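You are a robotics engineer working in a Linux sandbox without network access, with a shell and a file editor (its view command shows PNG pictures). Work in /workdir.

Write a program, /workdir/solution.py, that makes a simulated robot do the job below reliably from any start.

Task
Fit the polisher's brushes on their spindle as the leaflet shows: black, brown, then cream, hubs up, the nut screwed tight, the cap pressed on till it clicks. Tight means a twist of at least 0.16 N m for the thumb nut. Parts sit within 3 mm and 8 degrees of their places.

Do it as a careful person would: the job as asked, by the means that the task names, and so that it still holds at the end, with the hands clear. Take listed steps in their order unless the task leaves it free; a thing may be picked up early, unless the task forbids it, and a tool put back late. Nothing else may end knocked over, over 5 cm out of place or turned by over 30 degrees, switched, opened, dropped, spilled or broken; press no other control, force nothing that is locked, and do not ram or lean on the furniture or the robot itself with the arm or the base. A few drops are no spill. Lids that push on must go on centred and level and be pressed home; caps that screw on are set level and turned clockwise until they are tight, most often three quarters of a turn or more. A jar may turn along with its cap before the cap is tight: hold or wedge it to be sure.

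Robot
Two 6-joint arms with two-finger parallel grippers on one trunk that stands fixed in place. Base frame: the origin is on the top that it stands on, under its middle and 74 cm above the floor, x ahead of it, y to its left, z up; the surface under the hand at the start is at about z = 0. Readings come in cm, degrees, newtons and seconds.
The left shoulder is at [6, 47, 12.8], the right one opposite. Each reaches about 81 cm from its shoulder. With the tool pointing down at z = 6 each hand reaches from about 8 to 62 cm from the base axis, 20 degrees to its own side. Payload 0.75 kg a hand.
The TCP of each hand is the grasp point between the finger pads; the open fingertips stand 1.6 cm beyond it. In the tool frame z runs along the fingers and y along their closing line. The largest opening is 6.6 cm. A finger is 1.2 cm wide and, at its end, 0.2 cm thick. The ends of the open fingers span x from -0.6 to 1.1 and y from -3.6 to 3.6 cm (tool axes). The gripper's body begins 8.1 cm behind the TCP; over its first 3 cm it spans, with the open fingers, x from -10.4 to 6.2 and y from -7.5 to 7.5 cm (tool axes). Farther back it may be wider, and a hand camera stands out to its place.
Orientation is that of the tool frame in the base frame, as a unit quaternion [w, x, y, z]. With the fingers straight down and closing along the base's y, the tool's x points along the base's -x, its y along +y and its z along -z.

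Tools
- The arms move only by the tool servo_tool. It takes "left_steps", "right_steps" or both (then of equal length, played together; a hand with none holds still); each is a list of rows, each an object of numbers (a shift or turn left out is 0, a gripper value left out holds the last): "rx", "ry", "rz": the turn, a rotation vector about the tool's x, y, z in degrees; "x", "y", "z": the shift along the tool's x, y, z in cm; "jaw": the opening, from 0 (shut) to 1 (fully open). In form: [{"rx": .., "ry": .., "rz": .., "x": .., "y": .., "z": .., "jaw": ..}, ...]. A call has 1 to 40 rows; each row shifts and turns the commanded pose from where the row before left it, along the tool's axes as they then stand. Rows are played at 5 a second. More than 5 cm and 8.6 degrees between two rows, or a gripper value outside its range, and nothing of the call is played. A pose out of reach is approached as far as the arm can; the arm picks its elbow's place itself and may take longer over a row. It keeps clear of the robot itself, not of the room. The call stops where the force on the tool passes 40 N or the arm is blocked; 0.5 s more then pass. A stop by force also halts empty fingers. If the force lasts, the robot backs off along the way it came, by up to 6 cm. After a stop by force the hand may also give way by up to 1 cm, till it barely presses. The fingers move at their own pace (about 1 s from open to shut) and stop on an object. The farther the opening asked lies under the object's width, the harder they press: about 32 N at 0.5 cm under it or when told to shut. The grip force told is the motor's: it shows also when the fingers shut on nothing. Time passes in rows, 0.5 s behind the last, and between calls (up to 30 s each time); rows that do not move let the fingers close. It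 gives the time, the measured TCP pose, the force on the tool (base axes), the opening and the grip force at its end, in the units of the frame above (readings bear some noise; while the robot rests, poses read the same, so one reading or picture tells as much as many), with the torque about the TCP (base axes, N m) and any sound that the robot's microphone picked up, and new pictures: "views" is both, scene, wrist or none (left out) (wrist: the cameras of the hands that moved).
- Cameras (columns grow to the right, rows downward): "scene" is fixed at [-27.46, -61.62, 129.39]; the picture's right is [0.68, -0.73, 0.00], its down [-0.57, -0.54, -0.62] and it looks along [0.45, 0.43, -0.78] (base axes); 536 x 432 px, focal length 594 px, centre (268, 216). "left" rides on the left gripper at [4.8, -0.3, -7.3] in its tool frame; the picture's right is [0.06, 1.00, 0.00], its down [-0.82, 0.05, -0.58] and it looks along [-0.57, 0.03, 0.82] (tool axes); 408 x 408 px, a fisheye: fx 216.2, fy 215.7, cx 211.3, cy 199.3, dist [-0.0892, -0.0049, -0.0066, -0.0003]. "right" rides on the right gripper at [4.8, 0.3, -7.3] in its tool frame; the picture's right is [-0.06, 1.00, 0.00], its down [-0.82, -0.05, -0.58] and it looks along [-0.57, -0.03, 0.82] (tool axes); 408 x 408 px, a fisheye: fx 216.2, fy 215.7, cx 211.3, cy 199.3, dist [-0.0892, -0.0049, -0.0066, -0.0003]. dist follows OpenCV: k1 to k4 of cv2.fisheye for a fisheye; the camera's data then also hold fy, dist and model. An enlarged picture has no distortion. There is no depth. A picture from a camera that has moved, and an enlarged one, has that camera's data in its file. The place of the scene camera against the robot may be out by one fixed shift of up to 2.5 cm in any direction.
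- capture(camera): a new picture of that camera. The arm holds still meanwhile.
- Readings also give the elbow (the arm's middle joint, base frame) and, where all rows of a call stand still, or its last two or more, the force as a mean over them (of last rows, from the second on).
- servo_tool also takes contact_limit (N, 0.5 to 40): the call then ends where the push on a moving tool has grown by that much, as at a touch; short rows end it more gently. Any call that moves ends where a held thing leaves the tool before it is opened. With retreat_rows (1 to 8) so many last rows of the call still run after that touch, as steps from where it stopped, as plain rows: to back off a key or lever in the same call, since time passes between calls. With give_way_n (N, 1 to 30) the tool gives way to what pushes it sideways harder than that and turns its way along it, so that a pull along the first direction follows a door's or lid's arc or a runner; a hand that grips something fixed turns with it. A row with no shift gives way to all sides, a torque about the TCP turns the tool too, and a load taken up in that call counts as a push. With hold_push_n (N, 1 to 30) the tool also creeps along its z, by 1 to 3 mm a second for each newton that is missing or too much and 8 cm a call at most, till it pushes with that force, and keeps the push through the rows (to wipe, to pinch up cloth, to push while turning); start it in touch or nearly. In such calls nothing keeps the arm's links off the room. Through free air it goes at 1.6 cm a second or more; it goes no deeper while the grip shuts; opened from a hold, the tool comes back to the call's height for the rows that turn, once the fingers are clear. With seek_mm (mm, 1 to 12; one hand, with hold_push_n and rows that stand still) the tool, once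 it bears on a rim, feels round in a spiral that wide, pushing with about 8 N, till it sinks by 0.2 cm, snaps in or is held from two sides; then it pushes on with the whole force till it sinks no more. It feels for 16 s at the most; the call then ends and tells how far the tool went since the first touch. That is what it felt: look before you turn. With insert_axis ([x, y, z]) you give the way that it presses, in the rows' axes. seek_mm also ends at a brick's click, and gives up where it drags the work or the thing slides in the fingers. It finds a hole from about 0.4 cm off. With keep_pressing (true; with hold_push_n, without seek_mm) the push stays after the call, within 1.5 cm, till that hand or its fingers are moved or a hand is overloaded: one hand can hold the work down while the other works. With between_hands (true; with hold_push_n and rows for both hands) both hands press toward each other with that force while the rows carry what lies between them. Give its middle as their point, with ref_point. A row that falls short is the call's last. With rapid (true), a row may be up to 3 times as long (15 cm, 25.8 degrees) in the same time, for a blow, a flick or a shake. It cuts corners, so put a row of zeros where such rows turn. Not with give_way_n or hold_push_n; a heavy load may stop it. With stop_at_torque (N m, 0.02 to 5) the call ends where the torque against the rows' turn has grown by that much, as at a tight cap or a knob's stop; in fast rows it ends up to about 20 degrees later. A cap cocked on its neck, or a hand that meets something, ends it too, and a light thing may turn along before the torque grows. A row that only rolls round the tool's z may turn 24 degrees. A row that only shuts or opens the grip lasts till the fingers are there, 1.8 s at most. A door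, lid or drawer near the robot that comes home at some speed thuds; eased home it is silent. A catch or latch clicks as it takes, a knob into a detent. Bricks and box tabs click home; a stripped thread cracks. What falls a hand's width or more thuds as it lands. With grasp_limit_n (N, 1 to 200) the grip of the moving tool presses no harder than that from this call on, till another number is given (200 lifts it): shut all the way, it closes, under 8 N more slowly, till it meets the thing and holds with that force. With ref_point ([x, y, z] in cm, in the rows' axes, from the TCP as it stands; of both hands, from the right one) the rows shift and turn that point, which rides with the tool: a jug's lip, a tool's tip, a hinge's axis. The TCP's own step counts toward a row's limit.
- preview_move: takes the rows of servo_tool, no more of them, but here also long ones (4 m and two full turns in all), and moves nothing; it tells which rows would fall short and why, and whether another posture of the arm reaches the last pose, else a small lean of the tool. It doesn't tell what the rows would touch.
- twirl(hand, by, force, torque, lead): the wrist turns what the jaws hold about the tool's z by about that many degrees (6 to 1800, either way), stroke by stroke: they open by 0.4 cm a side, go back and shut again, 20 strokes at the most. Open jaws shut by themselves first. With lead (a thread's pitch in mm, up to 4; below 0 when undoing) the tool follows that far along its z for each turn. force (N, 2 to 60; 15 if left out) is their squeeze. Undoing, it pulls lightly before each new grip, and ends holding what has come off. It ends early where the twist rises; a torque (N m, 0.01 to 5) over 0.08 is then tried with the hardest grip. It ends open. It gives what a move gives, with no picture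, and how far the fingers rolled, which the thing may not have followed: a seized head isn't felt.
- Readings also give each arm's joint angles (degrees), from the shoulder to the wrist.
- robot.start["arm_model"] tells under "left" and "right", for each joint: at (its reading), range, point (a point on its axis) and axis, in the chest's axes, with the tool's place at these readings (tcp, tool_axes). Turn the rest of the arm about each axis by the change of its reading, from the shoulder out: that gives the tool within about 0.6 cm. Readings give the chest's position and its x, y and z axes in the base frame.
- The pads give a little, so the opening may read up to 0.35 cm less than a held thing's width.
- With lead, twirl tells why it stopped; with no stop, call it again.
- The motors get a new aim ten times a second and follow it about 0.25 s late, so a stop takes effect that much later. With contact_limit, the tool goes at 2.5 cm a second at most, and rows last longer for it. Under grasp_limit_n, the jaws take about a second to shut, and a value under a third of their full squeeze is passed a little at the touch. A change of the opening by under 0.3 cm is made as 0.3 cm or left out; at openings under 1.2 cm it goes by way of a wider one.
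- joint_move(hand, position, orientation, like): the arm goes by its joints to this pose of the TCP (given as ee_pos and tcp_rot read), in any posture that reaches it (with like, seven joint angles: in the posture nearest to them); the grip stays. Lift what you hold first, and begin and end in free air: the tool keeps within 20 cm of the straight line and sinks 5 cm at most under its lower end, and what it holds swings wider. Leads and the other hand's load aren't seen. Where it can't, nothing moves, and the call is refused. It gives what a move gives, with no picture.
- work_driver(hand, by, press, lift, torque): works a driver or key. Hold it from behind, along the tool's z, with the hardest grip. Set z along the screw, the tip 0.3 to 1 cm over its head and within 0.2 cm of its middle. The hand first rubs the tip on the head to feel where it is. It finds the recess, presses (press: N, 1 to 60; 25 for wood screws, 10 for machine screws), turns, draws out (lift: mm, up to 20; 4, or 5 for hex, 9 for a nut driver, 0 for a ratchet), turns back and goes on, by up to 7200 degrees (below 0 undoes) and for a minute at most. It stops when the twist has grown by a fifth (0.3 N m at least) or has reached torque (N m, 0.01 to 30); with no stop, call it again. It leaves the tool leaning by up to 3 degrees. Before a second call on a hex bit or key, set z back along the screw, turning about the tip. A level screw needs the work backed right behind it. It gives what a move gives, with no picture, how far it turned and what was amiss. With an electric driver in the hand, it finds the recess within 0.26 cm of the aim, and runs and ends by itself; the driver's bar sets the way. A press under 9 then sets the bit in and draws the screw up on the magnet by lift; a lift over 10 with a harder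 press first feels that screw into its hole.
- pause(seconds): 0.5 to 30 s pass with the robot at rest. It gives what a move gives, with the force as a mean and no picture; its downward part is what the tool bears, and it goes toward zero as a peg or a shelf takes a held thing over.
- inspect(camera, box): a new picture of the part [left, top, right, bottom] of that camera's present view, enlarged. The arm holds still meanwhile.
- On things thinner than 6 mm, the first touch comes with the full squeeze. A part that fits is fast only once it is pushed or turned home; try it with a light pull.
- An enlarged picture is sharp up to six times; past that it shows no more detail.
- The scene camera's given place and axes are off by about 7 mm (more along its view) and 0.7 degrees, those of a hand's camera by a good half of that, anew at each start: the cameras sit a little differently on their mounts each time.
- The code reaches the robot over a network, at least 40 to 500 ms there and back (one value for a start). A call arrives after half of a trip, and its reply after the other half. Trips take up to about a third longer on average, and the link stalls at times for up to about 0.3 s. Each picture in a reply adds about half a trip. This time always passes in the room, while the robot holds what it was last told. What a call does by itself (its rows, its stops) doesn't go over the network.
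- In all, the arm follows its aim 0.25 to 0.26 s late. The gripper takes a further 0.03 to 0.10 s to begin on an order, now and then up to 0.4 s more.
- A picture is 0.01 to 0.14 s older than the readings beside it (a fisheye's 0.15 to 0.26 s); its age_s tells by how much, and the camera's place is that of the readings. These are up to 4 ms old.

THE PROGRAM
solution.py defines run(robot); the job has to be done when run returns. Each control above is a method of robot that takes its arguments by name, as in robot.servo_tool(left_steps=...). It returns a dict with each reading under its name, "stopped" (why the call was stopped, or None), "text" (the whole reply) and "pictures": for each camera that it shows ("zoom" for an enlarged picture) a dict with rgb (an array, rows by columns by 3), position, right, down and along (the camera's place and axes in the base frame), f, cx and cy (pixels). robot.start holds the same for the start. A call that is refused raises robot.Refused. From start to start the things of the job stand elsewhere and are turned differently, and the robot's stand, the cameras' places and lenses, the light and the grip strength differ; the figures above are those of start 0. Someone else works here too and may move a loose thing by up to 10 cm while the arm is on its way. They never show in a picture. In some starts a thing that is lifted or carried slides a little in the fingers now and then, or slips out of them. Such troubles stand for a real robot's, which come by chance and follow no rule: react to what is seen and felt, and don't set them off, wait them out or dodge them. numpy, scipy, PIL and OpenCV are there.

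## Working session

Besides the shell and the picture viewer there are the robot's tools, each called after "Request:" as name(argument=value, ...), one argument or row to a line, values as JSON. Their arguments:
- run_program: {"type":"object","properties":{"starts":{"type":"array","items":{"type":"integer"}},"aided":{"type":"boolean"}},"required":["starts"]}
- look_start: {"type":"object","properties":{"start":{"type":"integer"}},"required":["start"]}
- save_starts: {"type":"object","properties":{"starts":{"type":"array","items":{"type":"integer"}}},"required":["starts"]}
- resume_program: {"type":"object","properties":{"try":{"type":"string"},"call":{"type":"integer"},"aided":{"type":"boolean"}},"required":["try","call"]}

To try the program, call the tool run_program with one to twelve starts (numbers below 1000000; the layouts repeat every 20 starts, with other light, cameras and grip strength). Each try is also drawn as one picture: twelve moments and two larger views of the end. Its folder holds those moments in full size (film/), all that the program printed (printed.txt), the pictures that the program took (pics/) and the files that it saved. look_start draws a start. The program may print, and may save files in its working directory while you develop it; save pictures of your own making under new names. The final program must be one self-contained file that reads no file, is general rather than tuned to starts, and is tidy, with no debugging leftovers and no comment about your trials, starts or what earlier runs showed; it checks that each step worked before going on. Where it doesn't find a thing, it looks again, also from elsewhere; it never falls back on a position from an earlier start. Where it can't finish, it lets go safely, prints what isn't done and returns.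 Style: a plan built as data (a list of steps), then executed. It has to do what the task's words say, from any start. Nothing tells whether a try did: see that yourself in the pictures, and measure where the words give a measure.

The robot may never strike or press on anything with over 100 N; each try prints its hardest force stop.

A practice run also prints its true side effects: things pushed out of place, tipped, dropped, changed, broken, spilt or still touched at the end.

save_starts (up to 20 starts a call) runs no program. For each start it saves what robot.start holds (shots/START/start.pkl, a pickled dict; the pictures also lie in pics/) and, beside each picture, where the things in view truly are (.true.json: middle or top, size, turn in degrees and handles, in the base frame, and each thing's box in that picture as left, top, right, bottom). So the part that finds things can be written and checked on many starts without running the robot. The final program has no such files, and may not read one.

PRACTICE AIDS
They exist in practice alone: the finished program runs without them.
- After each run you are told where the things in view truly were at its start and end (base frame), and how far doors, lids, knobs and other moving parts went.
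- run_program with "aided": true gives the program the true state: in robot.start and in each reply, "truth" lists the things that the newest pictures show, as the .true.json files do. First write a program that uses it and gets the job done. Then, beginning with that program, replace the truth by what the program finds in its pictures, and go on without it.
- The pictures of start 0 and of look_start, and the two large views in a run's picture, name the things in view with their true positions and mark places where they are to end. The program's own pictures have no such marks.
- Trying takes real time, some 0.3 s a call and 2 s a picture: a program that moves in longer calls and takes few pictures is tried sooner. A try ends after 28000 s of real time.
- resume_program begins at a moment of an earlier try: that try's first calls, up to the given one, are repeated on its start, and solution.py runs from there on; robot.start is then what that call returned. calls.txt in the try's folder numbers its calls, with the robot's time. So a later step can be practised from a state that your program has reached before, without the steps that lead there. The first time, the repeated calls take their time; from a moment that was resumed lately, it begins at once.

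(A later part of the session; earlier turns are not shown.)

```bash
cd /workdir && cat src/e_job.py
```

```text
# ---------------------------------------------------------------- the job

# Where a hand looks at the table: bearing, reach and height, then the tool's swing, lean and sideways tilt.
SURVEY = ((20, 32, 31, 25, -5, 0), (-10, 42, 30, -30, 5, 12), (-35, 24, 31, 10, -10, -12), (-45, 40, 30, 35, 0, 0),
          (-60, 38, 30, -10, 15, -15), (-80, 28, 33, -35, -5, 10), (-85, 38, 30, 30, -8, 0))
SECOND_SURVEY = ((35, 26, 33, -20, -10, 0), (0, 30, 33, 20, 0, 0), (-20, 44, 31, 20, 10, 0), (-30, 32, 33, -25, -5, 0),
                 (-55, 28, 33, 25, -10, 0), (-65, 44, 31, -25, 0, 0), (-100, 26, 33, 15, -10, 0))
FITTING_LEANS = (30, 25, 35, 20)
CARRYING_LEANS = (20, 30, 10, 40, 0, 50, -10, -20, -30)
# Where a part is tried on the tip, along and across the arm.
SEARCH = 0.15 * np.array([(0, 0), (0, 0), (1, 0), (-1, 0), (0, 1), (0, -1), (2, 0), (-2, 0), (1, 1), (-1, -1),
                          (1, -1), (-1, 1), (3, 0), (-3, 0)])
TWISTS = (0, 3, -3, 7, -7, 11, -11, 15, -15, 20, -20, 25, -25, 30)
RESTS = {BEARING: 18.5, NUT: 19.9, CAP: 20.9}      # where the round parts come to rest before they are driven home
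NUT_SEAT = 19.0
CLEAR = 0.3                                        # from this quality on, a fit is believed
PATIENCE = 3                                       # so often the whole table is searched for a part
TIGHT = 0.28                                       # N m beyond the joints' friction: well over what is asked


class Job:
    def __init__(self, robot):
        self.robot = robot
        self.arms = [Arm(robot, side) for side in SHOULDER]
        self.main = None
        self.bench = Bench()
        self.views, self.sightings, self.groups = [], [], []
        self.carrier = self.load = None     # the arm that has a part in its fingers, and that part
        self.held = None                    # the part's pose in the tool's axes
        self.on_trial = None                # the part that may be on the spindle, but hasn't been seen in its place
        self.yaw = 0.0                      # the turn that it is to have on the spindle
        self.blocked = []                   # the grasps that have failed, as poses of the tool
        self.offsets = itertools.cycle((0, 14, -14, 7, -7))     # so that a second look is from elsewhere

    # ---- finding things

    def use(self, arm):
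        """Clears the way for this arm, whose hand is empty, and takes it up into free air."""
        for other in self.arms:
            if other is not arm:
                other.park()
        arm.rise()
        arm.anchor(arm.aim)

    def tour(self, arm, stations):
        self.use(arm)
        arm.open()
        views = []
        for angle, reach, height, swing, lean, tilt in stations:
            pose = arm.facing(arm.place_at(angle, reach, height), arm.outward * swing, lean)
            arm.travel(arm.nearest(pose @ turn(0, math.radians(arm.outward * tilt))))
            views.append(arm.look())
        return views

    def survey(self):
        """Finds the parts and the spindle, and from these sightings the errors of both arms."""
        bench = self.bench
        for stations in (SURVEY, SECOND_SURVEY):
            for arm in self.arms:
                self.views += self.tour(arm, stations)
                arm.clear = finger_mask([view for view in self.views if view.arm is arm])
            for tolerance, kinds in ((9.0, [k for k in KINDS if STACK.count(k) < 2]), (3.0, KINDS), (1.2, KINDS)):
                bench.bare[:] = False
                self.sightings = [sighting for view in self.views for sighting in bench.sight(view)]
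                self.groups = [group for kind in kinds
                               for group in agreeing(self.sightings, kind, max(STACK.count(kind), 1), tolerance)]
                calibrate(self.arms, self.views, self.groups)
            if len(self.groups) > len(STACK):
                break
        plates = agreeing(self.sightings, PLATE, 1, 1.2)
        if not plates:
            raise Trouble('the spindle was not found')
        place, members = plates[0]
        turns = np.array([heading_of(fit_standing(sighting.view, PLATE, place)) for sighting in members])
        middle = turns[abs(wrap(turns[:, None] - turns, 180)).sum(1).argmin()]
        bench.spindle = shift(place) @ turn(2, math.radians(middle + np.median(wrap(turns - middle, 180))))
        self.main = min(self.arms, key=lambda arm: distance(SHOULDER[arm.side], place))

    def locate_tip(self):
        """Measures the spindle's tip from where the hand will work on it."""
        arm, bench = self.main, self.bench
        self.use(arm)
        arm.open()
        views = []
        for swing in next(self.offsets) + np.array([-45, -20, 0, 20, 45]):
            arm.travel(arm.facing(apply(bench.spindle, (TIP.height + 3.0) * UP), swing, 30))
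            views.append(arm.close_up(apply(bench.spindle, (TIP.height - 1.5) * UP), 3.0))
        for reach in (1.5, 0.3):
            fits = [(view, *fit_tip(view, bench.spindle[:3, 3], reach)) for view in views]
            sightings = [Sighting(view, TIP, view.ray(tip)) for view, tip, quality in fits if quality > CLEAR]
            groups = agreeing(sightings, TIP, 1, 0.8)
            if not groups or len(groups[0][1]) < 3:
                raise Trouble("the spindle's tip was not seen clearly")
            bench.spindle[:3, 3] = calibrate(self.arms, self.views + views, self.groups + groups)[-1]
        bench.take_stock(self.sightings)
        bench.map_walls()

    def circle_round(self, place):
        """Takes a hand's camera round a place, and yields its arm at each stop."""
        offset = next(self.offsets)
        for arm in sorted(self.arms, key=lambda arm: distance(SHOULDER[arm.side], place) - 12 * (arm is self.main)):
            self.use(arm)
            arm.open()
            stops = 0
            for stops, pose in enumerate(self.bench.viewpoints(arm, place, offset), 1):
                arm.travel(pose)
                yield arm
            if stops > 1:
                return

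    def examine(self, place, reach, parts):
        """Looks closely whether one of these parts lies within reach of a place, and how."""
        views = [arm.close_up(place + UP, 8.0) for arm in self.circle_round(place)]
        if len(views) < 2:
            return
        fits = [(*fit_fallen(views, part.kind, place, reach), part) for part in parts]
        pose, quality, part = max(fits, key=lambda result: result[1])
        likely_axis = UP if part.pose is None else part.pose[:3, 2] + 0.5 * UP
        if part.kind not in UNLIKE_FACES and pose[:3, 2] @ likely_axis < 0:
            pose = flipped(part.kind, pose)
        taken = [self.bench.spindle[:3, 3]] + [other.place for other in self.bench.others()]
        distinct = part.kind in BRUSHES or self.bench.in_the_open(place, part.kind)
        if quality > CLEAR * (1.15 if distinct else 1.55) and all(distance(pose[:3, 3], other) > 1 for other in taken):
            part.pose, part.found = shift(pose[:3, 3]) if tilt_of(pose) < LEVEL / 2 else pose, True

    def hiding_places(self):
        """Where missing parts may be: round where they were, elsewhere on the table, or on top of something."""
        bench, views = self.bench, []
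        for part in bench.missing():
            if part.pose is not None and not part.found:
                views += [bench.scan(arm.look()) for arm in self.circle_round(part.place)]
                yield from bench.strangers(views)
                if bench.in_the_open(part.place, part.kind):
                    yield part.place, 3.0, [part]
        for stations in (SURVEY, SECOND_SURVEY):
            for arm in sorted(self.arms, key=lambda arm: arm is not self.main):
                views += [bench.scan(view) for view in self.tour(arm, stations)]
                yield from bench.strangers(views)
            yield from bench.perches()

    def search(self, patience=1):
        """Looks for the missing parts, unless each has been sought that often in vain."""
        if all(part.sought >= patience for part in self.bench.missing()):
            return
        tried = []
        for place, reach, parts in self.hiding_places():
            parts = [part for part in parts if not part.found]
            if parts and all(np.linalg.norm(place - other) > 1.5 for other in tried):
                tried.append(place)
                self.examine(place, reach, parts)
            if not self.bench.missing():
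                return
        for part in self.bench.missing():
            part.sought += 1

    def find(self, kind):
        """The loose parts of this kind, first the one that lies nearest to the spindle."""
        for patience in (1, PATIENCE):
            self.search(patience)
            parts = [part for part in self.bench.others() if part.kind is kind]
            if parts:
                return sorted(parts, key=lambda part: distance(part.place, self.bench.spindle[:3, 3]))
        raise Trouble(f'the {kind.name} was not found')

    # ---- taking parts up and putting them down

    def choose(self, arm, part, grips, margins=MARGINS):
        """The best grasp among these grips that isn't like one that has failed; None if there is none."""
        def has_failed(tool):
            return any(distance(tool[:3, 3], other[:3, 3]) < 2 and np.linalg.norm(angle_between(tool, other)) < 15
                       for other in self.blocked)

        grips = [(tool, pose) for tool, pose in grips if not has_failed(tool)]
        grasps = self.bench.grasps(arm, part.kind, grips, self.bench.others(part), self.bench.stack, margins)
        return next((grasp for grasp in itertools.islice(grasps, 12) if arm.allows(grasp.way)), None)

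    def pick(self, arm, part, grasp):
        kind, (near, back) = part.kind, approach(grasp.pose, grasp.away)
        self.use(arm)
        arm.open(opening_for(kind, grasp.held))
        arm.come_down_to(back)
        self.bench.scan(arm.look())
        if tilt_of(grasp.part) < LEVEL:
            view = arm.close_up(apply(grasp.part, (kind.height - 0.5) * UP), kind.grip / 2 + 1.6)
        else:
            view = arm.close_up(apply(grasp.part, kind.height / 2 * UP), kind.radius + 1.6)
        pose, quality = fit_close(view, kind, grasp.part)
        self.blocked.append(grasp.pose)
        if not part.found or quality < 1.3 * CLEAR:
            part.found = False
            raise Trouble(f'the {kind.name} is not where it was')
        goal = shift(pose[:3, 3] - grasp.part[:3, 3]) @ grasp.pose
        part.pose, part.found = pose, False
        try:
            arm.move(approach(goal, grasp.away)[0])
            arm.settle(shift(grasp.away) @ goal, 0.15, 3)
            if arm.settle(goal, 0.2, 2) > 0.45:
                raise Trouble(f'the fingers did not get down round the {kind.name}')
            self.blocked.pop()
            self.take(arm, part, pose)
        except Trouble:
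            arm.open(opening_for(kind, grasp.held))
            raise
        finally:
            arm.move(near, 1.0)
            arm.move(back)
        if by_faces(self.held):
            arm.shut(30)
            arm.cruise = CRUISE + kind.radius
        self.check_hold()

    def take(self, arm, part, pose):
        """Shuts the fingers on a part; on its faces only lightly, as it has yet to swing in line with them."""
        faces = by_faces(inv(arm.pose()) @ pose)
        arm.shut(8 if faces else 15 if part.kind is CAP else 30)
        self.carrier, self.load, self.held = arm, part, gripped(part.kind, inv(arm.pose()) @ pose)
        if not faces:
            self.check_hold()

    def holding(self):
        return self.carrier.holds(width_of(self.load.kind, self.held))

    def check_hold(self):
        if not self.holding():
            raise Trouble(f'the {self.load.kind.name} is not in the fingers')

    def held_pose(self):
        return self.carrier.pose() @ self.held

    def measure_held(self):
        """Looks how the part lies in the fingers. Tells whether it was seen clearly."""
        arm, kind = self.carrier, self.load.kind
        self.check_hold()
        view = arm.close_up(apply(self.held_pose(), (kind.height - 0.4) * UP), kind.grip / 2 + 1.0)
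        pose, quality = fit_held(view, kind, self.held_pose(), arm.pose()[:3, 1])
        if quality > 1.3 * CLEAR:
            self.held = inv(arm.pose()) @ pose
        return quality > 1.3 * CLEAR

    def release(self):
        self.carrier.open(opening_for(self.load.kind, self.held))
        self.carrier.cruise = CRUISE
        self.carrier = self.load = None

    def put_down(self, spot, grasp):
        """Sets the held part on the table, as nearly upright as the gripper can lean."""
        arm, part, goal = self.carrier, self.load, shift(0.5 * UP) @ grasp.pose
        arm.come_down_to(approach(grasp.pose, grasp.away)[1])
        if not by_faces(self.held) and self.measure_held():
            goal = resting(part.kind, self.held, spot, heading_of(grasp.pose, 1) - 90)
        arm.move(shift(2.5 * UP) @ goal)
        arm.settle(shift(0.8 * UP) @ goal, 0.2, 2)
        arm.move(goal, 0.5, free=False)
        self.check_hold()
        part.found = tilt_of(self.held_pose()) < LEVEL
        part.pose = shift(spot) if part.found else self.held_pose()
        self.release()
        for pose in approach(goal, grasp.away):
            arm.move(pose)

    def spots_for(self, arm, part, held):
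        """Where this arm can put a part down, and how: within the main hand's reach if that can be done."""
        bench, kind, others = self.bench, part.kind, self.bench.others(part)
        for taker in (self.main, arm):
            for spot in bench.free_spots(kind, others, (arm, taker))[:40]:
                grips = grips_on(taker, kind, shift(spot), FITTING_LEANS[:1])
                if any(bench.grasps(taker, kind, grips, others, STACK, (1.2,))):
                    tools = [resting(kind, held, spot, bearing(arm.side, spot) + swing) for swing in SWINGS]
                    release = self.choose(arm, part, [(tool, tool @ held) for tool in tools], MARGINS[:2])
                    if release:
                        yield spot, release

    def free_hand(self):
        """After a mishap, lets go of what a hand still holds: on the spindle if it is there, else on the table."""
        arm, part = self.carrier, self.load
        if arm is None:
            return
        if self.threaded():
            return self.let_go()
        if self.holding():
            for spot, release in self.spots_for(arm, part, self.held):
                return self.put_down(spot, release)
            raise Trouble(f'there is no room to put the {part.kind.name} down')
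        part.pose = self.held_pose()
        if distance(part.place, self.bench.spindle[:3, 3]) < 4 and part.pose[2, 3] > TIP.height - 1:
            self.on_trial = part
        self.release()

    def relocate(self, part):
        """Moves a part to where the main hand can take it, or at least out of the stack's way, and rights it."""
        def awkwardness(choice):
            arm, grasp = choice
            return tilt_of(resting(part.kind, grasp.held, 0 * UP, 0) @ grasp.held) - 10 * (arm is self.main)

        choices = [(arm, self.choose(arm, part, grips_on(arm, part.kind, part.pose, CARRYING_LEANS)))
                   for arm in self.arms]
        for arm, grasp in sorted((choice for choice in choices if choice[1]), key=awkwardness):
            for spot, release in self.spots_for(arm, part, grasp.held):
                self.pick(arm, part, grasp)
                return self.put_down(spot, release)
        part.found = False
        raise Trouble(f'no hand can get at the {part.kind.name}')

    def arrange(self):
        """Moves aside the parts that the growing stack would hem in."""
        bench = self.bench
        for index, kind in list(enumerate(STACK))[2:]:
            parts = self.find(kind)
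            part = parts[min(STACK[:index].count(kind), len(parts) - 1)]
            others = [other for other in bench.others(part) if other.kind in STACK[index:]]
            grips = grips_on(self.main, kind, part.pose, FITTING_LEANS)
            if (distance(part.place, bench.spindle[:3, 3]) < 14 + kind.radius
                    and not any(bench.grasps(self.main, kind, grips, others, STACK[:index], MARGINS[1:2]))):
                self.relocate(part)

    # ---- the spindle

    def on_spindle(self, height, twist=0.0, offset=(0.0, 0.0)):
        """The tool's pose that has the held part's foot at this height on the spindle."""
        place = self.bench.spindle[:3, 3]
        foot = place + apply(turn(2, math.radians(bearing(self.main.side, place))), (*offset, height))
        return shift(foot) @ turn(2, math.radians(self.yaw + twist)) @ inv(self.held)

    def held_height(self):
        return self.held_pose()[2, 3]

    def threaded(self):
        """Whether the held part has the spindle in its bore."""
        axis, foot = self.held_pose()[:3, 2:].T
        return distance(foot, self.bench.spindle[:3, 3]) < 0.5 and foot[2] < TIP.height - 0.35 and axis[2] > 0.97

    def sink(self, height, twist=0.0, offset=(0.0, 0.0), force=6.0, wiggle=0.0):
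        """Lowers the held part step by step, pushing up to force where it stops. Tells whether it got that low."""
        push = 0.0
        while push <= force:
            before, wiggle = self.held_height(), -wiggle
            if before < height:
                return True
            lower = self.on_spindle(before - 0.35, twist + wiggle * (push > 0), offset)
            self.main.move(lower, 0.5, free=False, push=push)
            push = push + 3.0 if self.held_height() > before - 0.12 else max(push - 3.0, 0.0)
        return False

    def aim(self):
        """Measures the held part and chooses its turn on the spindle, with the hand leaning away from its shoulder."""
        if not self.measure_held() or not -5 < slant_of(self.held) < 54:
            raise Trouble(f'the {self.load.kind.name} lies askew in the fingers')
        self.yaw = bearing(self.main.side, self.bench.spindle[:3, 3]) - heading_of(inv(self.held), 2)
        if self.load.kind.hexagon:
            self.yaw += wrap(heading_of(self.bench.spindle) - self.yaw, 60)

    def enter(self):
        """Gets the held part over the spindle's tip."""
        arm = self.main
        for offset in SEARCH:
            self.aim()
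            arm.settle(self.on_spindle(TIP.height + 0.35, 0.0, offset), 0.07, 6)
            if self.sink(TIP.height - 0.3, 0.0, offset) and self.sink(TIP.height - 0.7, force=15.0, wiggle=4.0):
                if self.measure_held() and self.threaded():
                    return
            arm.move(self.on_spindle(TIP.height + 0.8, 0.0, offset), 0.5, free=False)
        raise Trouble(f'the {self.load.kind.name} does not go over the tip')

    def key(self):
        """Gets the held part's bore onto the shaft's six-sided length, and lowers it as far as the hand can follow."""
        arm, kind, seat = self.main, self.load.kind, seat_of(self.bench.stack)
        arm.move(self.on_spindle(HEXAGON_TOP + 0.4), 1.0, free=False)
        for twist in TWISTS:
            if self.sink(HEXAGON_TOP - 0.55, twist):
                lean = math.degrees(math.acos(-self.on_spindle(seat)[2, 2]))
                lowest = TIP.height - np.interp(lean, (20, 30), (8.3, 10.3)) - kind.level
                if self.held_height() > max(seat, lowest) + 0.4:
                    arm.move(self.on_spindle(max(seat, lowest) + 0.15, twist), 1.0, free=False)
                return
        raise Trouble(f'the {kind.name} does not go onto the six-sided shaft')

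    def let_go(self):
        arm = self.main
        arm.relax()
        self.release()
        arm.move(arm.pose() @ shift(-5.0 * UP))

    def hover(self, swing=0.0):
        """Brings the main hand, open, to just above the spindle."""
        arm = self.main
        self.use(arm)
        arm.open()
        arm.come_down_to(arm.facing(apply(self.bench.spindle, (TIP.height + 3.0) * UP), swing + next(self.offsets), 25))

    def height_on_spindle(self, kind, rest):
        """How high the foot of such a part is on the spindle, by the main hand's camera; None if there is none."""
        place = self.bench.spindle[:3, 3]
        floor = (rest if kind.hexagon else seat_of(STACK[:STACK.index(kind)])) - 0.45
        for low, high in ((rest - 0.8, rest + 0.8), (max(floor, HEXAGON_TOP - 1.0), TIP.height)):
            middle = place + ((low + high) / 2 + kind.height - 0.5) * UP
            view = self.main.close_up(middle, (kind.grip + high - low + 1.5) / 2)
            height, quality = fit_height(view, kind, place, low, high)
            if height > floor and quality > CLEAR * (0.9 if height < rest + 0.45 else 1.3):
                return height
        return None

    def fetch(self, part):
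        """Brings a part from the table to above the spindle's tip."""
        arm, kind = self.main, part.kind
        for _ in range(6):
            upright = part.found and tilt_of(part.pose) < LEVEL
            grasp = upright and self.choose(arm, part, grips_on(arm, kind, part.pose, FITTING_LEANS), MARGINS[:2])
            if grasp:
                self.pick(arm, part, grasp)
                above = apply(self.bench.spindle, (TIP.height + 2.0 + kind.level) * UP)
                return arm.come_down_to(arm.facing(above, 0, slant_of(self.held)))
            if part.found:
                self.relocate(part)
            self.search()
        raise Trouble(f'the {kind.name} cannot be brought within reach')

    def retake(self, part, height, lean=FITTING_LEANS[0]):
        """Takes a part again that is on the spindle at this height."""
        arm, place = self.main, apply(self.bench.spindle, height * UP)
        grasp = arm.facing(place + part.kind.level * UP, 0, lean)
        if height + part.kind.level < TIP.height - 10:
            raise Trouble(f'the {part.kind.name} is stuck too low on the spindle')
        arm.open(opening_for(part.kind))
        arm.move(grasp @ shift(-4.0 * UP))
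        arm.settle(grasp, 0.15, 3)
        self.take(arm, part, shift(place))
        self.aim()

    def take_off(self, part, height):
        """Lifts a part off the spindle that is upside down, with the hand leaning so that it can turn it far."""
        arm = self.main
        self.retake(part, height, 45)
        arm.move(shift((TIP.height + 1.5 - height) * UP) @ arm.pose(), 0.5, free=False)
        self.held, self.on_trial = flipped(part.kind, self.held), None

    def fit(self, kind):
        """Takes the next part as far as its place on the spindle, from wherever it is now."""
        bench = self.bench
        rest, height = RESTS.get(kind, seat_of(bench.stack)), None
        highest = TIP.height - 0.6 if kind is BEARING else rest + 0.45
        if self.on_trial and self.on_trial.kind is kind:
            self.hover()
            height = self.height_on_spindle(kind, rest)
            if height is None:
                self.search(PATIENCE)
                if not self.on_trial.found:
                    raise Trouble(f'the {kind.name} was seen neither on the spindle nor on the table')
        if height is None or height > highest:
            if height is None:
                self.on_trial = None
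                self.fetch(self.find(kind)[0])
                self.on_trial = self.load
            else:
                self.retake(self.on_trial, height)
            if not self.threaded():
                self.enter()
            if kind.hexagon:
                self.key()
            else:
                self.sink(rest + 0.05, force=12.0 if kind is BEARING else 6.0, wiggle=4.0)
            self.let_go()
            height = self.height_on_spindle(kind, rest)
        if height is None or height > highest:
            raise Trouble(f'the {kind.name} is not in its place')
        if kind is NUT and height < rest - 0.5:
            self.take_off(self.on_trial, height)
            raise Trouble("the nut's thread does not take this way up")
        bench.loose.remove(self.on_trial)
        bench.stack.append(kind)
        self.on_trial = None

    def press(self, height, opening, swing, most, done=lambda: False):
        """Presses with the fingertips on the top of the stack, ever harder, till done says so or up to most (N)."""
        def fingertips(level):
            return arm.facing(apply(self.bench.spindle, level * UP), swing, 20, FINGERTIP)

        arm = self.main
        arm.move(fingertips(TIP.height + 2.5))
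        arm.open(opening)
        arm.settle(fingertips(max(TIP.height, height) + 0.8), 0.08)
        arm.settle(fingertips(height + 0.4), 0.08, 3)
        arm.move(fingertips(height), free=False)
        force, level = 8, apply(arm.pose(), FINGERTIP)[2]
        try:
            while force <= most and not done():
                arm.steer(arm.solve(fingertips(level))[None], free=False, push=force)
                before, level = level, apply(arm.pose(), FINGERTIP)[2]
                force += 4 * (level > before - 0.25)
        except Stopped:
            pass
        arm.move(fingertips(TIP.height + 2.5), 1.0, free=False)
        arm.open()
        arm.move(arm.pose() @ shift(-2.0 * UP))

    def seat_bearing(self):
        seat, height = seat_of(self.bench.stack[:-1]), TIP.height
        self.hover()
        for swing, most, tolerance in ((0, 32, 0.05), (45, 36, 0.1), (-45, 40, 0.2), (0, 44, 0.25)):
            height = self.height_on_spindle(BEARING, min(height, RESTS[BEARING]))
            if height is None:
                raise Trouble('the bearing was not seen on the spindle')
            self.press(height + BEARING.height, 1.5, swing, most)
            if (self.height_on_spindle(BEARING, seat) or TIP.height) < seat + tolerance:
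                return
        raise Trouble('the bearing does not go home')

    def turn_nut(self, frictions):
        """Turns the nut one stroke on, the hand swinging round the spindle. Tells whether it has got tight."""
        arm, place, swings = self.main, apply(self.bench.spindle, 20.05 * UP), np.linspace(56, -56, 15)
        if arm.settle(arm.facing(place, swings[0], 20), 0.18) > 0.35:
            raise Trouble('the fingers did not get round the nut')
        try:
            arm.shut(40)
            if not arm.holds(NUT.grip):
                raise Trouble('the nut is not in the fingers')
            with contextlib.suppress(Stopped):
                arm.steer(arm.solve(arm.facing(place, swings[1:], 20)), free=False, stop_at_torque=0.2)
            swing, tight = wrap(heading_of(arm.pose(), 2) - bearing(arm.side, place), 360), False
            if swing < -45:
                frictions.append(arm.read('torque')[2])
            for step in range(1, 8) if swing >= -45 else ():
                arm.move(arm.facing(place, swing - 3 * step, 20), free=False)
                tight = arm.read('torque')[2] > np.median(frictions) + TIGHT
                if tight:
                    break
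        finally:
            arm.relax()
            arm.open(opening_for(NUT))
        arm.steer(arm.solve(arm.facing(place, np.r_[swing, swings[swings > swing][::-1]], 20)))
        return tight

    def tighten(self):
        arm, frictions = self.main, [0.15]
        self.hover(40)
        arm.open(opening_for(NUT))
        arm.move(arm.facing(apply(self.bench.spindle, (TIP.height + 1.2) * UP), 56, 20))
        if not any(self.turn_nut(frictions) for _ in range(32)):
            raise Trouble('the nut does not get tight')
        arm.move(arm.pose() @ shift(-5.0 * UP))
        if (self.height_on_spindle(NUT, NUT_SEAT) or TIP.height) > NUT_SEAT + 0.25:
            raise Trouble('the nut is not down on the bearing')

    def click_cap(self):
        def clicked():
            return any('snap' in sound for sound in self.main.sounds[heard:])

        self.hover()
        height, heard = self.height_on_spindle(CAP, RESTS[CAP]), len(self.main.sounds)
        if height is None:
            raise Trouble('the cap was not seen on the spindle')
        self.press(height + CAP.height, 0.0, 0, 44, clicked)
        if not clicked():
            raise Trouble('the cap did not click')

    def withdraw(self):
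        for arm in self.arms:
            arm.open()
            arm.park()

    def attempt(self, step, *arguments, tries=8):
        """Does a step, after a mishap anew. Tells whether it got done."""
        for _ in range(tries):
            try:
                self.free_hand()
                step(self, *arguments)
                return True
            except (Trouble, self.robot.Refused) as trouble:
                print(f'Mishap: {trouble}.')
        return False


PLAN = [
    ('survey the table', Job.survey),
    ("locate the spindle's tip", Job.locate_tip),
    ('move aside what lies too near the spindle', Job.arrange),
    ('fit the lower flange', Job.fit, FLANGE),
    ('fit the black brush', Job.fit, BLACK),
    ('fit the lower spacer', Job.fit, SPACER),
    ('fit the brown brush', Job.fit, BROWN),
    ('fit the upper spacer', Job.fit, SPACER),
    ('fit the cream brush', Job.fit, CREAM),
    ('fit the upper flange', Job.fit, FLANGE),
    ('fit the bearing', Job.fit, BEARING),
    ('press the bearing home', Job.seat_bearing),
    ('set the thumb nut on', Job.fit, NUT),
    ('screw the thumb nut tight', Job.tighten),
    ('set the cap on', Job.fit, CAP),
    ('press the cap till it clicks', Job.click_cap),
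]


def run(robot):
    job = Job(robot)
    for index, (_, *step) in enumerate(PLAN):
        if not job.attempt(*step):
            print('Not done: ' + '; '.join(name for name, *_ in PLAN[index:]) + '.')
            break
    else:
        print('All steps are done.')
    job.attempt(Job.withdraw)
```

Request:
run_program(
  starts=[310,311,312,313,314,315,316,317,318,319],
  aided=false,
)

```text
start 310: the program ran to its end; ended at 1196 s after 663 calls; force stops 1, the hardest at 60 N; side effects: none; picture: runs/040_start310/film.png
truly, at the start (base frame, cm): brush flange middle [28.0, 6.4, 0.5], turned -177.0 degrees; wheel brush middle [49.3, -1.8, 1.8], turned 114.0 degrees; spacer ring middle [45.3, 10.8, 0.6], turned -92.0 degrees; wheel brush middle [42.4, -25.3, 1.8], turned 163.0 degrees; spacer ring middle [8.1, -25.6, 0.6], turned 7.0 degrees; wheel brush middle [38.6, 31.5, 1.8], turned -71.0 degrees; brush flange middle [47.4, -37.5, 0.5], turned 144.0 degrees; ball bearing middle [22.5, -20.6, 0.5], turned 125.0 degrees; thumb nut middle [15.0, 10.7, 0.7], turned -113.0 degrees; end cap middle [13.6, -23.5, 0.8], turned 110.0 degrees
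truly, at the end (base frame, cm): wheel brush middle [30.8, -9.0, 5.7], turned 151.0 degrees; spacer ring middle [30.8, -9.0, 8.1], turned -150.0 degrees; wheel brush middle [30.8, -9.0, 10.5], turned -151.0 degrees; wheel brush middle [30.8, -9.0, 15.3], turned -149.0 degrees; brush flange middle [30.8, -9.0, 17.5], turned -151.0 degrees; ball bearing middle [30.8, -9.0, 18.4], turned 138.0 degrees; thumb nut middle [30.8, -9.0, 19.7], turned -143.0 degrees; end cap middle [30.8, -9.0, 21.6], turned 96.0 degrees
Mishap: stopped in row 5 (right hand): the force on the tool passed its limit at 60 N (the readings are from after the stop); the commanded pose is now the measured one.
All steps are done.

start 311: the program ran to its end; ended at 1097 s after 672 calls; force stops 1, the hardest at 43 N; side effects: none; picture: runs/040_start311/film.png
truly, at the start (base frame, cm): brush flange middle [48.9, 12.7, 0.5], turned 73.0 degrees; wheel brush middle [43.0, 25.4, 1.8], turned 2.0 degrees; spacer ring middle [26.7, 8.0, 0.6], turned -82.0 degrees; wheel brush middle [42.5, -4.4, 1.8], turned -61.0 degrees; spacer ring middle [15.2, 17.3, 0.6], turned 76.0 degrees; wheel brush middle [36.0, 46.7, 1.8], turned -154.0 degrees; brush flange middle [49.8, -18.7, 0.5], turned -112.0 degrees; ball bearing middle [16.3, -0.4, 0.5], turned -120.0 degrees; thumb nut middle [33.6, 22.8, 0.7], turned -168.0 degrees; end cap middle [42.2, 7.6, 0.8], turned 149.0 degrees
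truly, at the end (base frame, cm): wheel brush middle [35.8, 11.0, 5.7], turned -30.0 degrees; spacer ring middle [35.8, 11.0, 8.1], turned -89.0 degrees; wheel brush middle [35.8, 11.0, 10.5], turned -88.0 degrees; spacer ring middle [35.8, 11.0, 12.9], turned 91.0 degrees; wheel brush middle [35.8, 11.0, 15.3], turned 150.0 degrees; brush flange middle [35.8, 11.0, 17.5], turned -90.0 degrees; ball bearing middle [35.8, 11.0, 18.4], turned -97.0 degrees; thumb nut middle [35.8, 11.0, 19.7], turned -173.0 degrees; end cap middle [35.8, 11.0, 21.6], turned -87.0 degrees
All steps are done.

start 312: the program ran to its end; ended at 1157 s after 659 calls; force stops 0; side effects: none; picture: runs/040_start312/film.png
truly, at the start (base frame, cm): brush flange middle [48.9, 1.3, 0.5], turned 157.0 degrees; wheel brush middle [58.2, 22.8, 1.8], turned -103.0 degrees; spacer ring middle [28.8, 6.3, 0.6], turned -178.0 degrees; wheel brush middle [50.0, -11.8, 1.8], turned 119.0 degrees; spacer ring middle [9.2, -10.6, 0.6], turned 81.0 degrees; wheel brush middle [54.4, 41.0, 1.8], turned 38.0 degrees; brush flange middle [27.9, -18.5, 0.5], turned -31.0 degrees; ball bearing middle [38.0, 16.0, 0.5], turned -100.0 degrees; thumb nut middle [21.1, 9.6, 0.7], turned -168.0 degrees; end cap middle [30.4, 21.5, 0.8], turned -114.0 degrees
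truly, at the end (base frame, cm): wheel brush middle [35.8, 6.0, 5.7], turned -150.0 degrees; spacer ring middle [35.8, 6.0, 8.1], turned 150.0 degrees; wheel brush middle [35.8, 6.0, 10.5], turned 91.0 degrees; spacer ring middle [35.8, 6.0, 12.9], turned 150.0 degrees; wheel brush middle [35.8, 6.0, 15.3], turned -28.0 degrees; brush flange middle [35.8, 6.0, 17.5], turned -30.0 degrees; ball bearing middle [35.8, 6.0, 18.4], turned -63.0 degrees; thumb nut middle [35.8, 6.0, 19.7], turned 158.0 degrees; end cap middle [35.8, 6.0, 21.6], turned -108.0 degrees
Mishap: the fingers did not get round the nut.
Mishap: the fingers did not get round the nut.
All steps are done.

start 313: the program ran to its end; ended at 1120 s after 752 calls; force stops 0; side effects: none; picture: runs/040_start313/film.png
truly, at the start (base frame, cm): brush flange middle [42.6, -0.2, 0.5], turned -53.0 degrees; wheel brush middle [43.2, 16.4, 1.8], turned -74.0 degrees; spacer ring middle [30.3, 37.1, 0.6], turned -7.0 degrees; wheel brush middle [36.0, -27.8, 1.8], turned -83.0 degrees; spacer ring middle [22.2, -5.1, 0.6], turned 3.0 degrees; wheel brush middle [47.9, 36.6, 1.8], turned -21.0 degrees; brush flange middle [29.6, -9.8, 0.5], turned -53.0 degrees; ball bearing middle [14.9, -12.1, 0.5], turned -126.0 degrees; thumb nut middle [7.7, -5.1, 0.7], turned -103.0 degrees; end cap middle [28.3, -2.2, 0.8], turned 177.0 degrees; leaflet middle [63.8, -29.9, 13.3], turned -83.0 degrees
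truly, at the end (base frame, cm): wheel brush middle [30.8, 6.0, 5.7], turned -89.0 degrees; wheel brush middle [30.8, 6.0, 10.5], turned -30.0 degrees; spacer ring middle [30.8, 6.0, 8.1], turned 30.0 degrees; wheel brush middle [30.8, 6.0, 15.3], turned -89.0 degrees; brush flange middle [30.8, 6.0, 17.5], turned -90.0 degrees; ball bearing middle [30.8, 6.0, 18.4], turned -84.0 degrees; thumb nut middle [30.8, 6.0, 19.7], turned -51.0 degrees; end cap middle [30.8, 6.0, 21.6], turned -160.0 degrees
Mishap: stopped in row 1 (left hand): the held thing left the tool; the commanded pose is now the measured one.
Mishap: stopped in row 1 (left hand): the held thing left the tool; the commanded pose is now the measured one.
Mishap: the brown brush is not in the fingers.
All steps are done.

start 314: the program ran to its end; ended at 1135 s after 767 calls; force stops 1, the hardest at 41 N; side effects: none; picture: runs/040_start314/film.png
truly, at the start (base frame, cm): brush flange middle [35.9, 33.7, 0.5], turned 86.0 degrees; wheel brush middle [45.7, 14.4, 1.8], turned 126.0 degrees; spacer ring middle [45.3, 1.8, 0.6], turned 171.0 degrees; wheel brush middle [46.7, -7.5, 1.8], turned 81.0 degrees; spacer ring middle [32.2, -22.4, 0.6], turned 153.0 degrees; wheel brush middle [36.8, 48.1, 1.8], turned -100.0 degrees; brush flange middle [34.9, -7.4, 0.5], turned -107.0 degrees; ball bearing middle [18.5, -5.4, 0.5], turned 78.0 degrees; thumb nut middle [29.4, 9.1, 0.7], turned -8.0 degrees; end cap middle [19.7, 34.3, 0.8], turned 99.0 degrees
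truly, at the end (base frame, cm): brush flange middle [35.8, 6.0, 17.5], turned 90.0 degrees; wheel brush middle [35.8, 6.0, 5.7], turned 93.0 degrees; wheel brush middle [35.8, 6.0, 10.5], turned 89.0 degrees; wheel brush middle [35.8, 6.0, 15.3], turned -151.0 degrees; ball bearing middle [35.8, 6.0, 18.4], turned 107.0 degrees; thumb nut middle [35.8, 6.0, 19.7], turned -90.0 degrees; end cap middle [35.8, 6.0, 21.6], turned 107.0 degrees
Mishap: a pose is out of reach.
All steps are done.

start 315: the program ran to its end; ended at 993 s after 674 calls; force stops 2, the hardest at 47 N; side effects: none; picture: runs/040_start315/film.png
truly, at the start (base frame, cm): brush flange middle [17.2, 19.4, 0.5], turned -100.0 degrees; wheel brush middle [33.3, 36.4, 1.8], turned -117.0 degrees; spacer ring middle [20.3, 46.7, 0.6], turned -7.0 degrees; wheel brush middle [0.8, 13.9, 1.8], turned 71.0 degrees; spacer ring middle [30.0, -21.2, 0.6], turned 85.0 degrees; wheel brush middle [30.8, 63.2, 1.8], turned -57.0 degrees; brush flange middle [31.7, -1.4, 0.5], turned 92.0 degrees; ball bearing middle [35.8, 12.3, 0.5], turned -125.0 degrees; thumb nut middle [5.3, -9.1, 0.7], turned 95.0 degrees; end cap middle [37.6, 25.3, 0.8], turned 42.0 degrees
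truly, at the end (base frame, cm): wheel brush middle [25.8, 21.0, 5.7], turned -149.0 degrees; wheel brush middle [25.8, 21.0, 10.5], turned 151.0 degrees; spacer ring middle [25.8, 21.0, 12.9], turned 93.0 degrees; wheel brush middle [25.8, 21.0, 15.3], turned -150.0 degrees; brush flange middle [25.8, 21.0, 17.5], turned 91.0 degrees; ball bearing middle [25.8, 21.0, 18.4], turned -34.0 degrees; thumb nut middle [25.8, 21.0, 19.7], turned -146.0 degrees; end cap middle [25.8, 21.0, 21.6], turned 80.0 degrees
Mishap: stopped in row 1 (left hand): the force on the tool passed its limit at 40 N (the readings are from after the stop); the commanded pose is now the measured one.
All steps are done.

start 316: the program ran to its end; ended at 1105 s after 723 calls; force stops 0; side effects: none; picture: runs/040_start316/film.png
truly, at the start (base frame, cm): brush flange middle [15.5, -2.3, 0.5], turned -147.0 degrees; wheel brush middle [40.5, 9.8, 1.8], turned 52.0 degrees; spacer ring middle [32.9, 31.1, 0.6], turned -67.0 degrees; wheel brush middle [44.8, -32.4, 1.8], turned 131.0 degrees; spacer ring middle [39.5, -18.4, 0.6], turned -159.0 degrees; wheel brush middle [45.3, 26.4, 1.8], turned 125.0 degrees; brush flange middle [43.8, -49.5, 0.5], turned 36.0 degrees; ball bearing middle [28.1, -14.5, 0.5], turned 164.0 degrees; thumb nut middle [43.4, -8.5, 0.7], turned -74.0 degrees; end cap middle [34.3, -19.4, 0.8], turned 30.0 degrees
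truly, at the end (base frame, cm): wheel brush middle [35.8, -9.0, 5.7], turned 30.0 degrees; spacer ring middle [35.8, -9.0, 12.9], turned -92.0 degrees; wheel brush middle [35.8, -9.0, 10.5], turned 151.0 degrees; wheel brush middle [35.8, -9.0, 15.3], turned 86.0 degrees; brush flange middle [35.8, -9.0, 17.5], turned 89.0 degrees; ball bearing middle [35.8, -9.0, 18.4], turned -170.0 degrees; thumb nut middle [35.8, -9.0, 19.7], turned -151.0 degrees; end cap middle [35.8, -9.0, 21.6], turned 65.0 degrees
Mishap: stopped in row 9 (left hand): the held thing left the tool; the commanded pose is now the measured one.
All steps are done.

start 317: the program ran to its end; ended at 1232 s after 673 calls; force stops 0; side effects: none; picture: runs/040_start317/film.png
truly, at the start (base frame, cm): brush flange middle [18.4, -0.5, 0.5], turned -21.0 degrees; wheel brush middle [47.7, 21.5, 1.8], turned -140.0 degrees; spacer ring middle [31.2, 14.6, 0.6], turned 11.0 degrees; wheel brush middle [20.9, -26.8, 1.8], turned -170.0 degrees; spacer ring middle [27.0, -8.7, 0.6], turned 123.0 degrees; wheel brush middle [35.6, 38.0, 1.8], turned 148.0 degrees; brush flange middle [43.3, 3.5, 0.5], turned 171.0 degrees; ball bearing middle [29.1, -39.5, 0.5], turned -50.0 degrees; thumb nut middle [25.5, -16.5, 0.7], turned -38.0 degrees; end cap middle [11.5, 12.5, 0.8], turned -77.0 degrees; leaflet middle [55.0, -25.7, 13.3], turned -80.0 degrees
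truly, at the end (base frame, cm): wheel brush middle [30.8, 1.0, 5.7], turned -152.0 degrees; wheel brush middle [30.8, 1.0, 10.5], turned -151.0 degrees; wheel brush middle [30.8, 1.0, 15.3], turned 90.0 degrees; brush flange middle [30.8, 1.0, 17.5], turned -150.0 degrees; ball bearing middle [30.8, 1.0, 18.4], turned 78.0 degrees; thumb nut middle [30.8, 1.0, 19.7], turned -78.0 degrees; end cap middle [30.8, 1.0, 21.6], turned -43.0 degrees
All steps are done.

start 318: the program ran to its end; ended at 1169 s after 790 calls; force stops 2, the hardest at 41 N; side effects: none; picture: runs/040_start318/film.png
truly, at the start (base frame, cm): brush flange middle [13.4, 4.9, 0.5], turned -68.0 degrees; wheel brush middle [45.9, 7.4, 1.8], turned 24.0 degrees; spacer ring middle [17.3, 12.8, 0.6], turned 73.0 degrees; wheel brush middle [58.4, -6.5, 1.8], turned 4.0 degrees; spacer ring middle [37.8, -11.5, 0.6], turned 164.0 degrees; wheel brush middle [61.8, 13.7, 1.8], turned 30.0 degrees; brush flange middle [29.8, -19.8, 0.5], turned 92.0 degrees; ball bearing middle [34.2, 9.3, 0.5], turned 7.0 degrees; thumb nut middle [26.0, 23.6, 0.7], turned 66.0 degrees; end cap middle [27.3, 4.1, 0.8], turned 120.0 degrees; leaflet middle [61.6, -36.2, 13.3], turned -100.0 degrees
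truly, at the end (base frame, cm): brush flange middle [35.8, 1.0, 17.5], turned -30.0 degrees; wheel brush middle [35.8, 1.0, 5.7], turned 34.0 degrees; spacer ring middle [35.8, 1.0, 12.9], turned 92.0 degrees; wheel brush middle [35.8, 1.0, 10.5], turned -27.0 degrees; spacer ring middle [35.8, 1.0, 8.1], turned 93.0 degrees; wheel brush middle [35.8, 1.0, 15.3], turned 31.0 degrees; ball bearing middle [35.8, 1.0, 18.4], turned 49.0 degrees; thumb nut middle [35.8, 1.0, 19.7], turned 81.0 degrees; end cap middle [35.8, 1.0, 21.6], turned 141.0 degrees; leaflet middle [61.6, -36.2, 13.3], turned -100.0 degrees
Mishap: the cap did not click.
All steps are done.

start 319: the program ran to its end; ended at 1333 s after 719 calls; force stops 1, the hardest at 42 N; side effects: none; picture: runs/040_start319/film.png
truly, at the start (base frame, cm): brush flange middle [17.7, 3.1, 0.5], turned -146.0 degrees; wheel brush middle [55.6, 4.2, 1.8], turned 8.0 degrees; spacer ring middle [28.1, 30.8, 0.6], turned -106.0 degrees; wheel brush middle [39.5, -11.7, 1.8], turned -130.0 degrees; spacer ring middle [14.6, -7.8, 0.6], turned 157.0 degrees; wheel brush middle [46.2, 29.3, 1.8], turned -152.0 degrees; brush flange middle [24.5, -29.3, 0.5], turned -158.0 degrees; ball bearing middle [44.0, -32.2, 0.5], turned 46.0 degrees; thumb nut middle [29.5, 7.4, 0.7], turned 136.0 degrees; end cap middle [29.3, 13.2, 0.8], turned 55.0 degrees; leaflet middle [61.3, -32.8, 13.3], turned -90.0 degrees
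truly, at the end (base frame, cm): wheel brush middle [35.8, 1.0, 5.7], turned -27.0 degrees; spacer ring middle [35.8, 1.0, 12.9], turned -90.0 degrees; wheel brush middle [35.8, 1.0, 10.5], turned -149.0 degrees; spacer ring middle [35.8, 1.0, 8.1], turned -149.0 degrees; wheel brush middle [35.8, 1.0, 15.3], turned 151.0 degrees; brush flange middle [35.8, 1.0, 17.5], turned -150.0 degrees; ball bearing middle [35.8, 1.0, 18.4], turned 103.0 degrees; thumb nut middle [35.8, 1.0, 19.7], turned 105.0 degrees; end cap middle [35.8, 1.0, 21.6], turned 71.0 degrees
Mishap: the thumb nut is not in the fingers.
All steps are done.
```

```bash
cd /workdir && cat dev/ends.py && python3 dev/ends.py 040; ls runs/040_start310 | head -20; head -c 1500 runs/040_start310/calls.txt
```

```text
import sys,glob,json,numpy as np,cv2
from PIL import Image
sys.path.insert(0,'dev'); from sheet import sheet
items=[];z=[]
for d in sorted(glob.glob(f'runs/{int(sys.argv[1]):03d}_start*')):
    im=np.array(Image.open(sorted(glob.glob(d+'/film/*.png'))[-1]).convert('RGB')).astype(int); h,w=im.shape[:2]
    r,g,b=np.moveaxis(im,-1,0); m=((r>1.5*g)&(r>35)&(r<150)&(b>0.7*g)).astype(np.float32); m[:h//5]=0; m[:,:w//4]=0; m[:,-w//4:]=0; m[-h//4:]=0
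    y,x=np.unravel_index(cv2.GaussianBlur(m,(0,0),9).argmax(),m.shape)
    items.append((d[-3:],cv2.resize(im[max(y-75,0):y+35,x-55:x+55].astype(np.uint8),(300,300),interpolation=cv2.INTER_CUBIC)))
sheet(items,'dev/s.png',5)
calls.txt
film
film.png
pics
printed.txt
solution.py
1 0.9 s joint_move
2 1.9 s joint_move
3 8.4 s servo_tool
4 9.4 s joint_move
5 10.5 s servo_tool
6 12.8 s servo_tool
7 13.1 s capture
8 17.4 s servo_tool
9 17.7 s capture
10 21.2 s servo_tool
11 21.4 s capture
12 23.9 s servo_tool
13 24.2 s capture
14 28.1 s servo_tool
15 28.4 s capture
16 31.6 s servo_tool
17 31.8 s capture
18 35.0 s servo_tool
19 35.2 s capture
20 44.0 s servo_tool
21 45.0 s joint_move
22 46.0 s servo_tool
23 47.9 s servo_tool
24 48.1 s capture
25 52.5 s servo_tool
26 52.7 s capture
27 56.0 s servo_tool
28 56.2 s capture
29 58.7 s servo_tool
30 59.0 s capture
31 62.9 s servo_tool
32 63.1 s capture
33 66.3 s servo_tool
34 66.6 s capture
35 69.7 s servo_tool
36 70.0 s capture
37 82.3 s joint_move
38 83.2 s servo_tool
39 86.5 s servo_tool
40 86.7 s inspect
41 88.8 s servo_tool
42 89.1 s inspect
43 91.2 s servo_tool
44 91.4 s inspect
45 93.5 s servo_tool
46 93.8 s inspect
47 95.8 s servo_tool
48 96.2 s inspect
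49 98.6 s preview_move
50 101.2 s servo_tool
51 102.2 s joint_move
52 103.1 s servo_tool
53 107.3 s servo_tool
54 107.6 s capture
55 108.0 s inspect
56 109.8 s servo_tool
57 111.3 s servo_tool
58 112.8 s servo_tool
59 114.7 s servo_tool
60 116.3 s servo_tool
61 117.8 s servo_tool
62 120.4 s servo_tool
63 124.8 s servo_tool
64 125.0 s inspect
65 127.4 s servo_tool
66 128.6 s servo_tool
67 129.7 s servo_tool
68 131.0 s servo_tool
69 132.2 s servo_tool
70 133.3 s servo_tool
71 134.5 s servo_tool
72 135.7 s servo_tool
73 136.9 s servo_tool
74 137.2 s inspect
7
```

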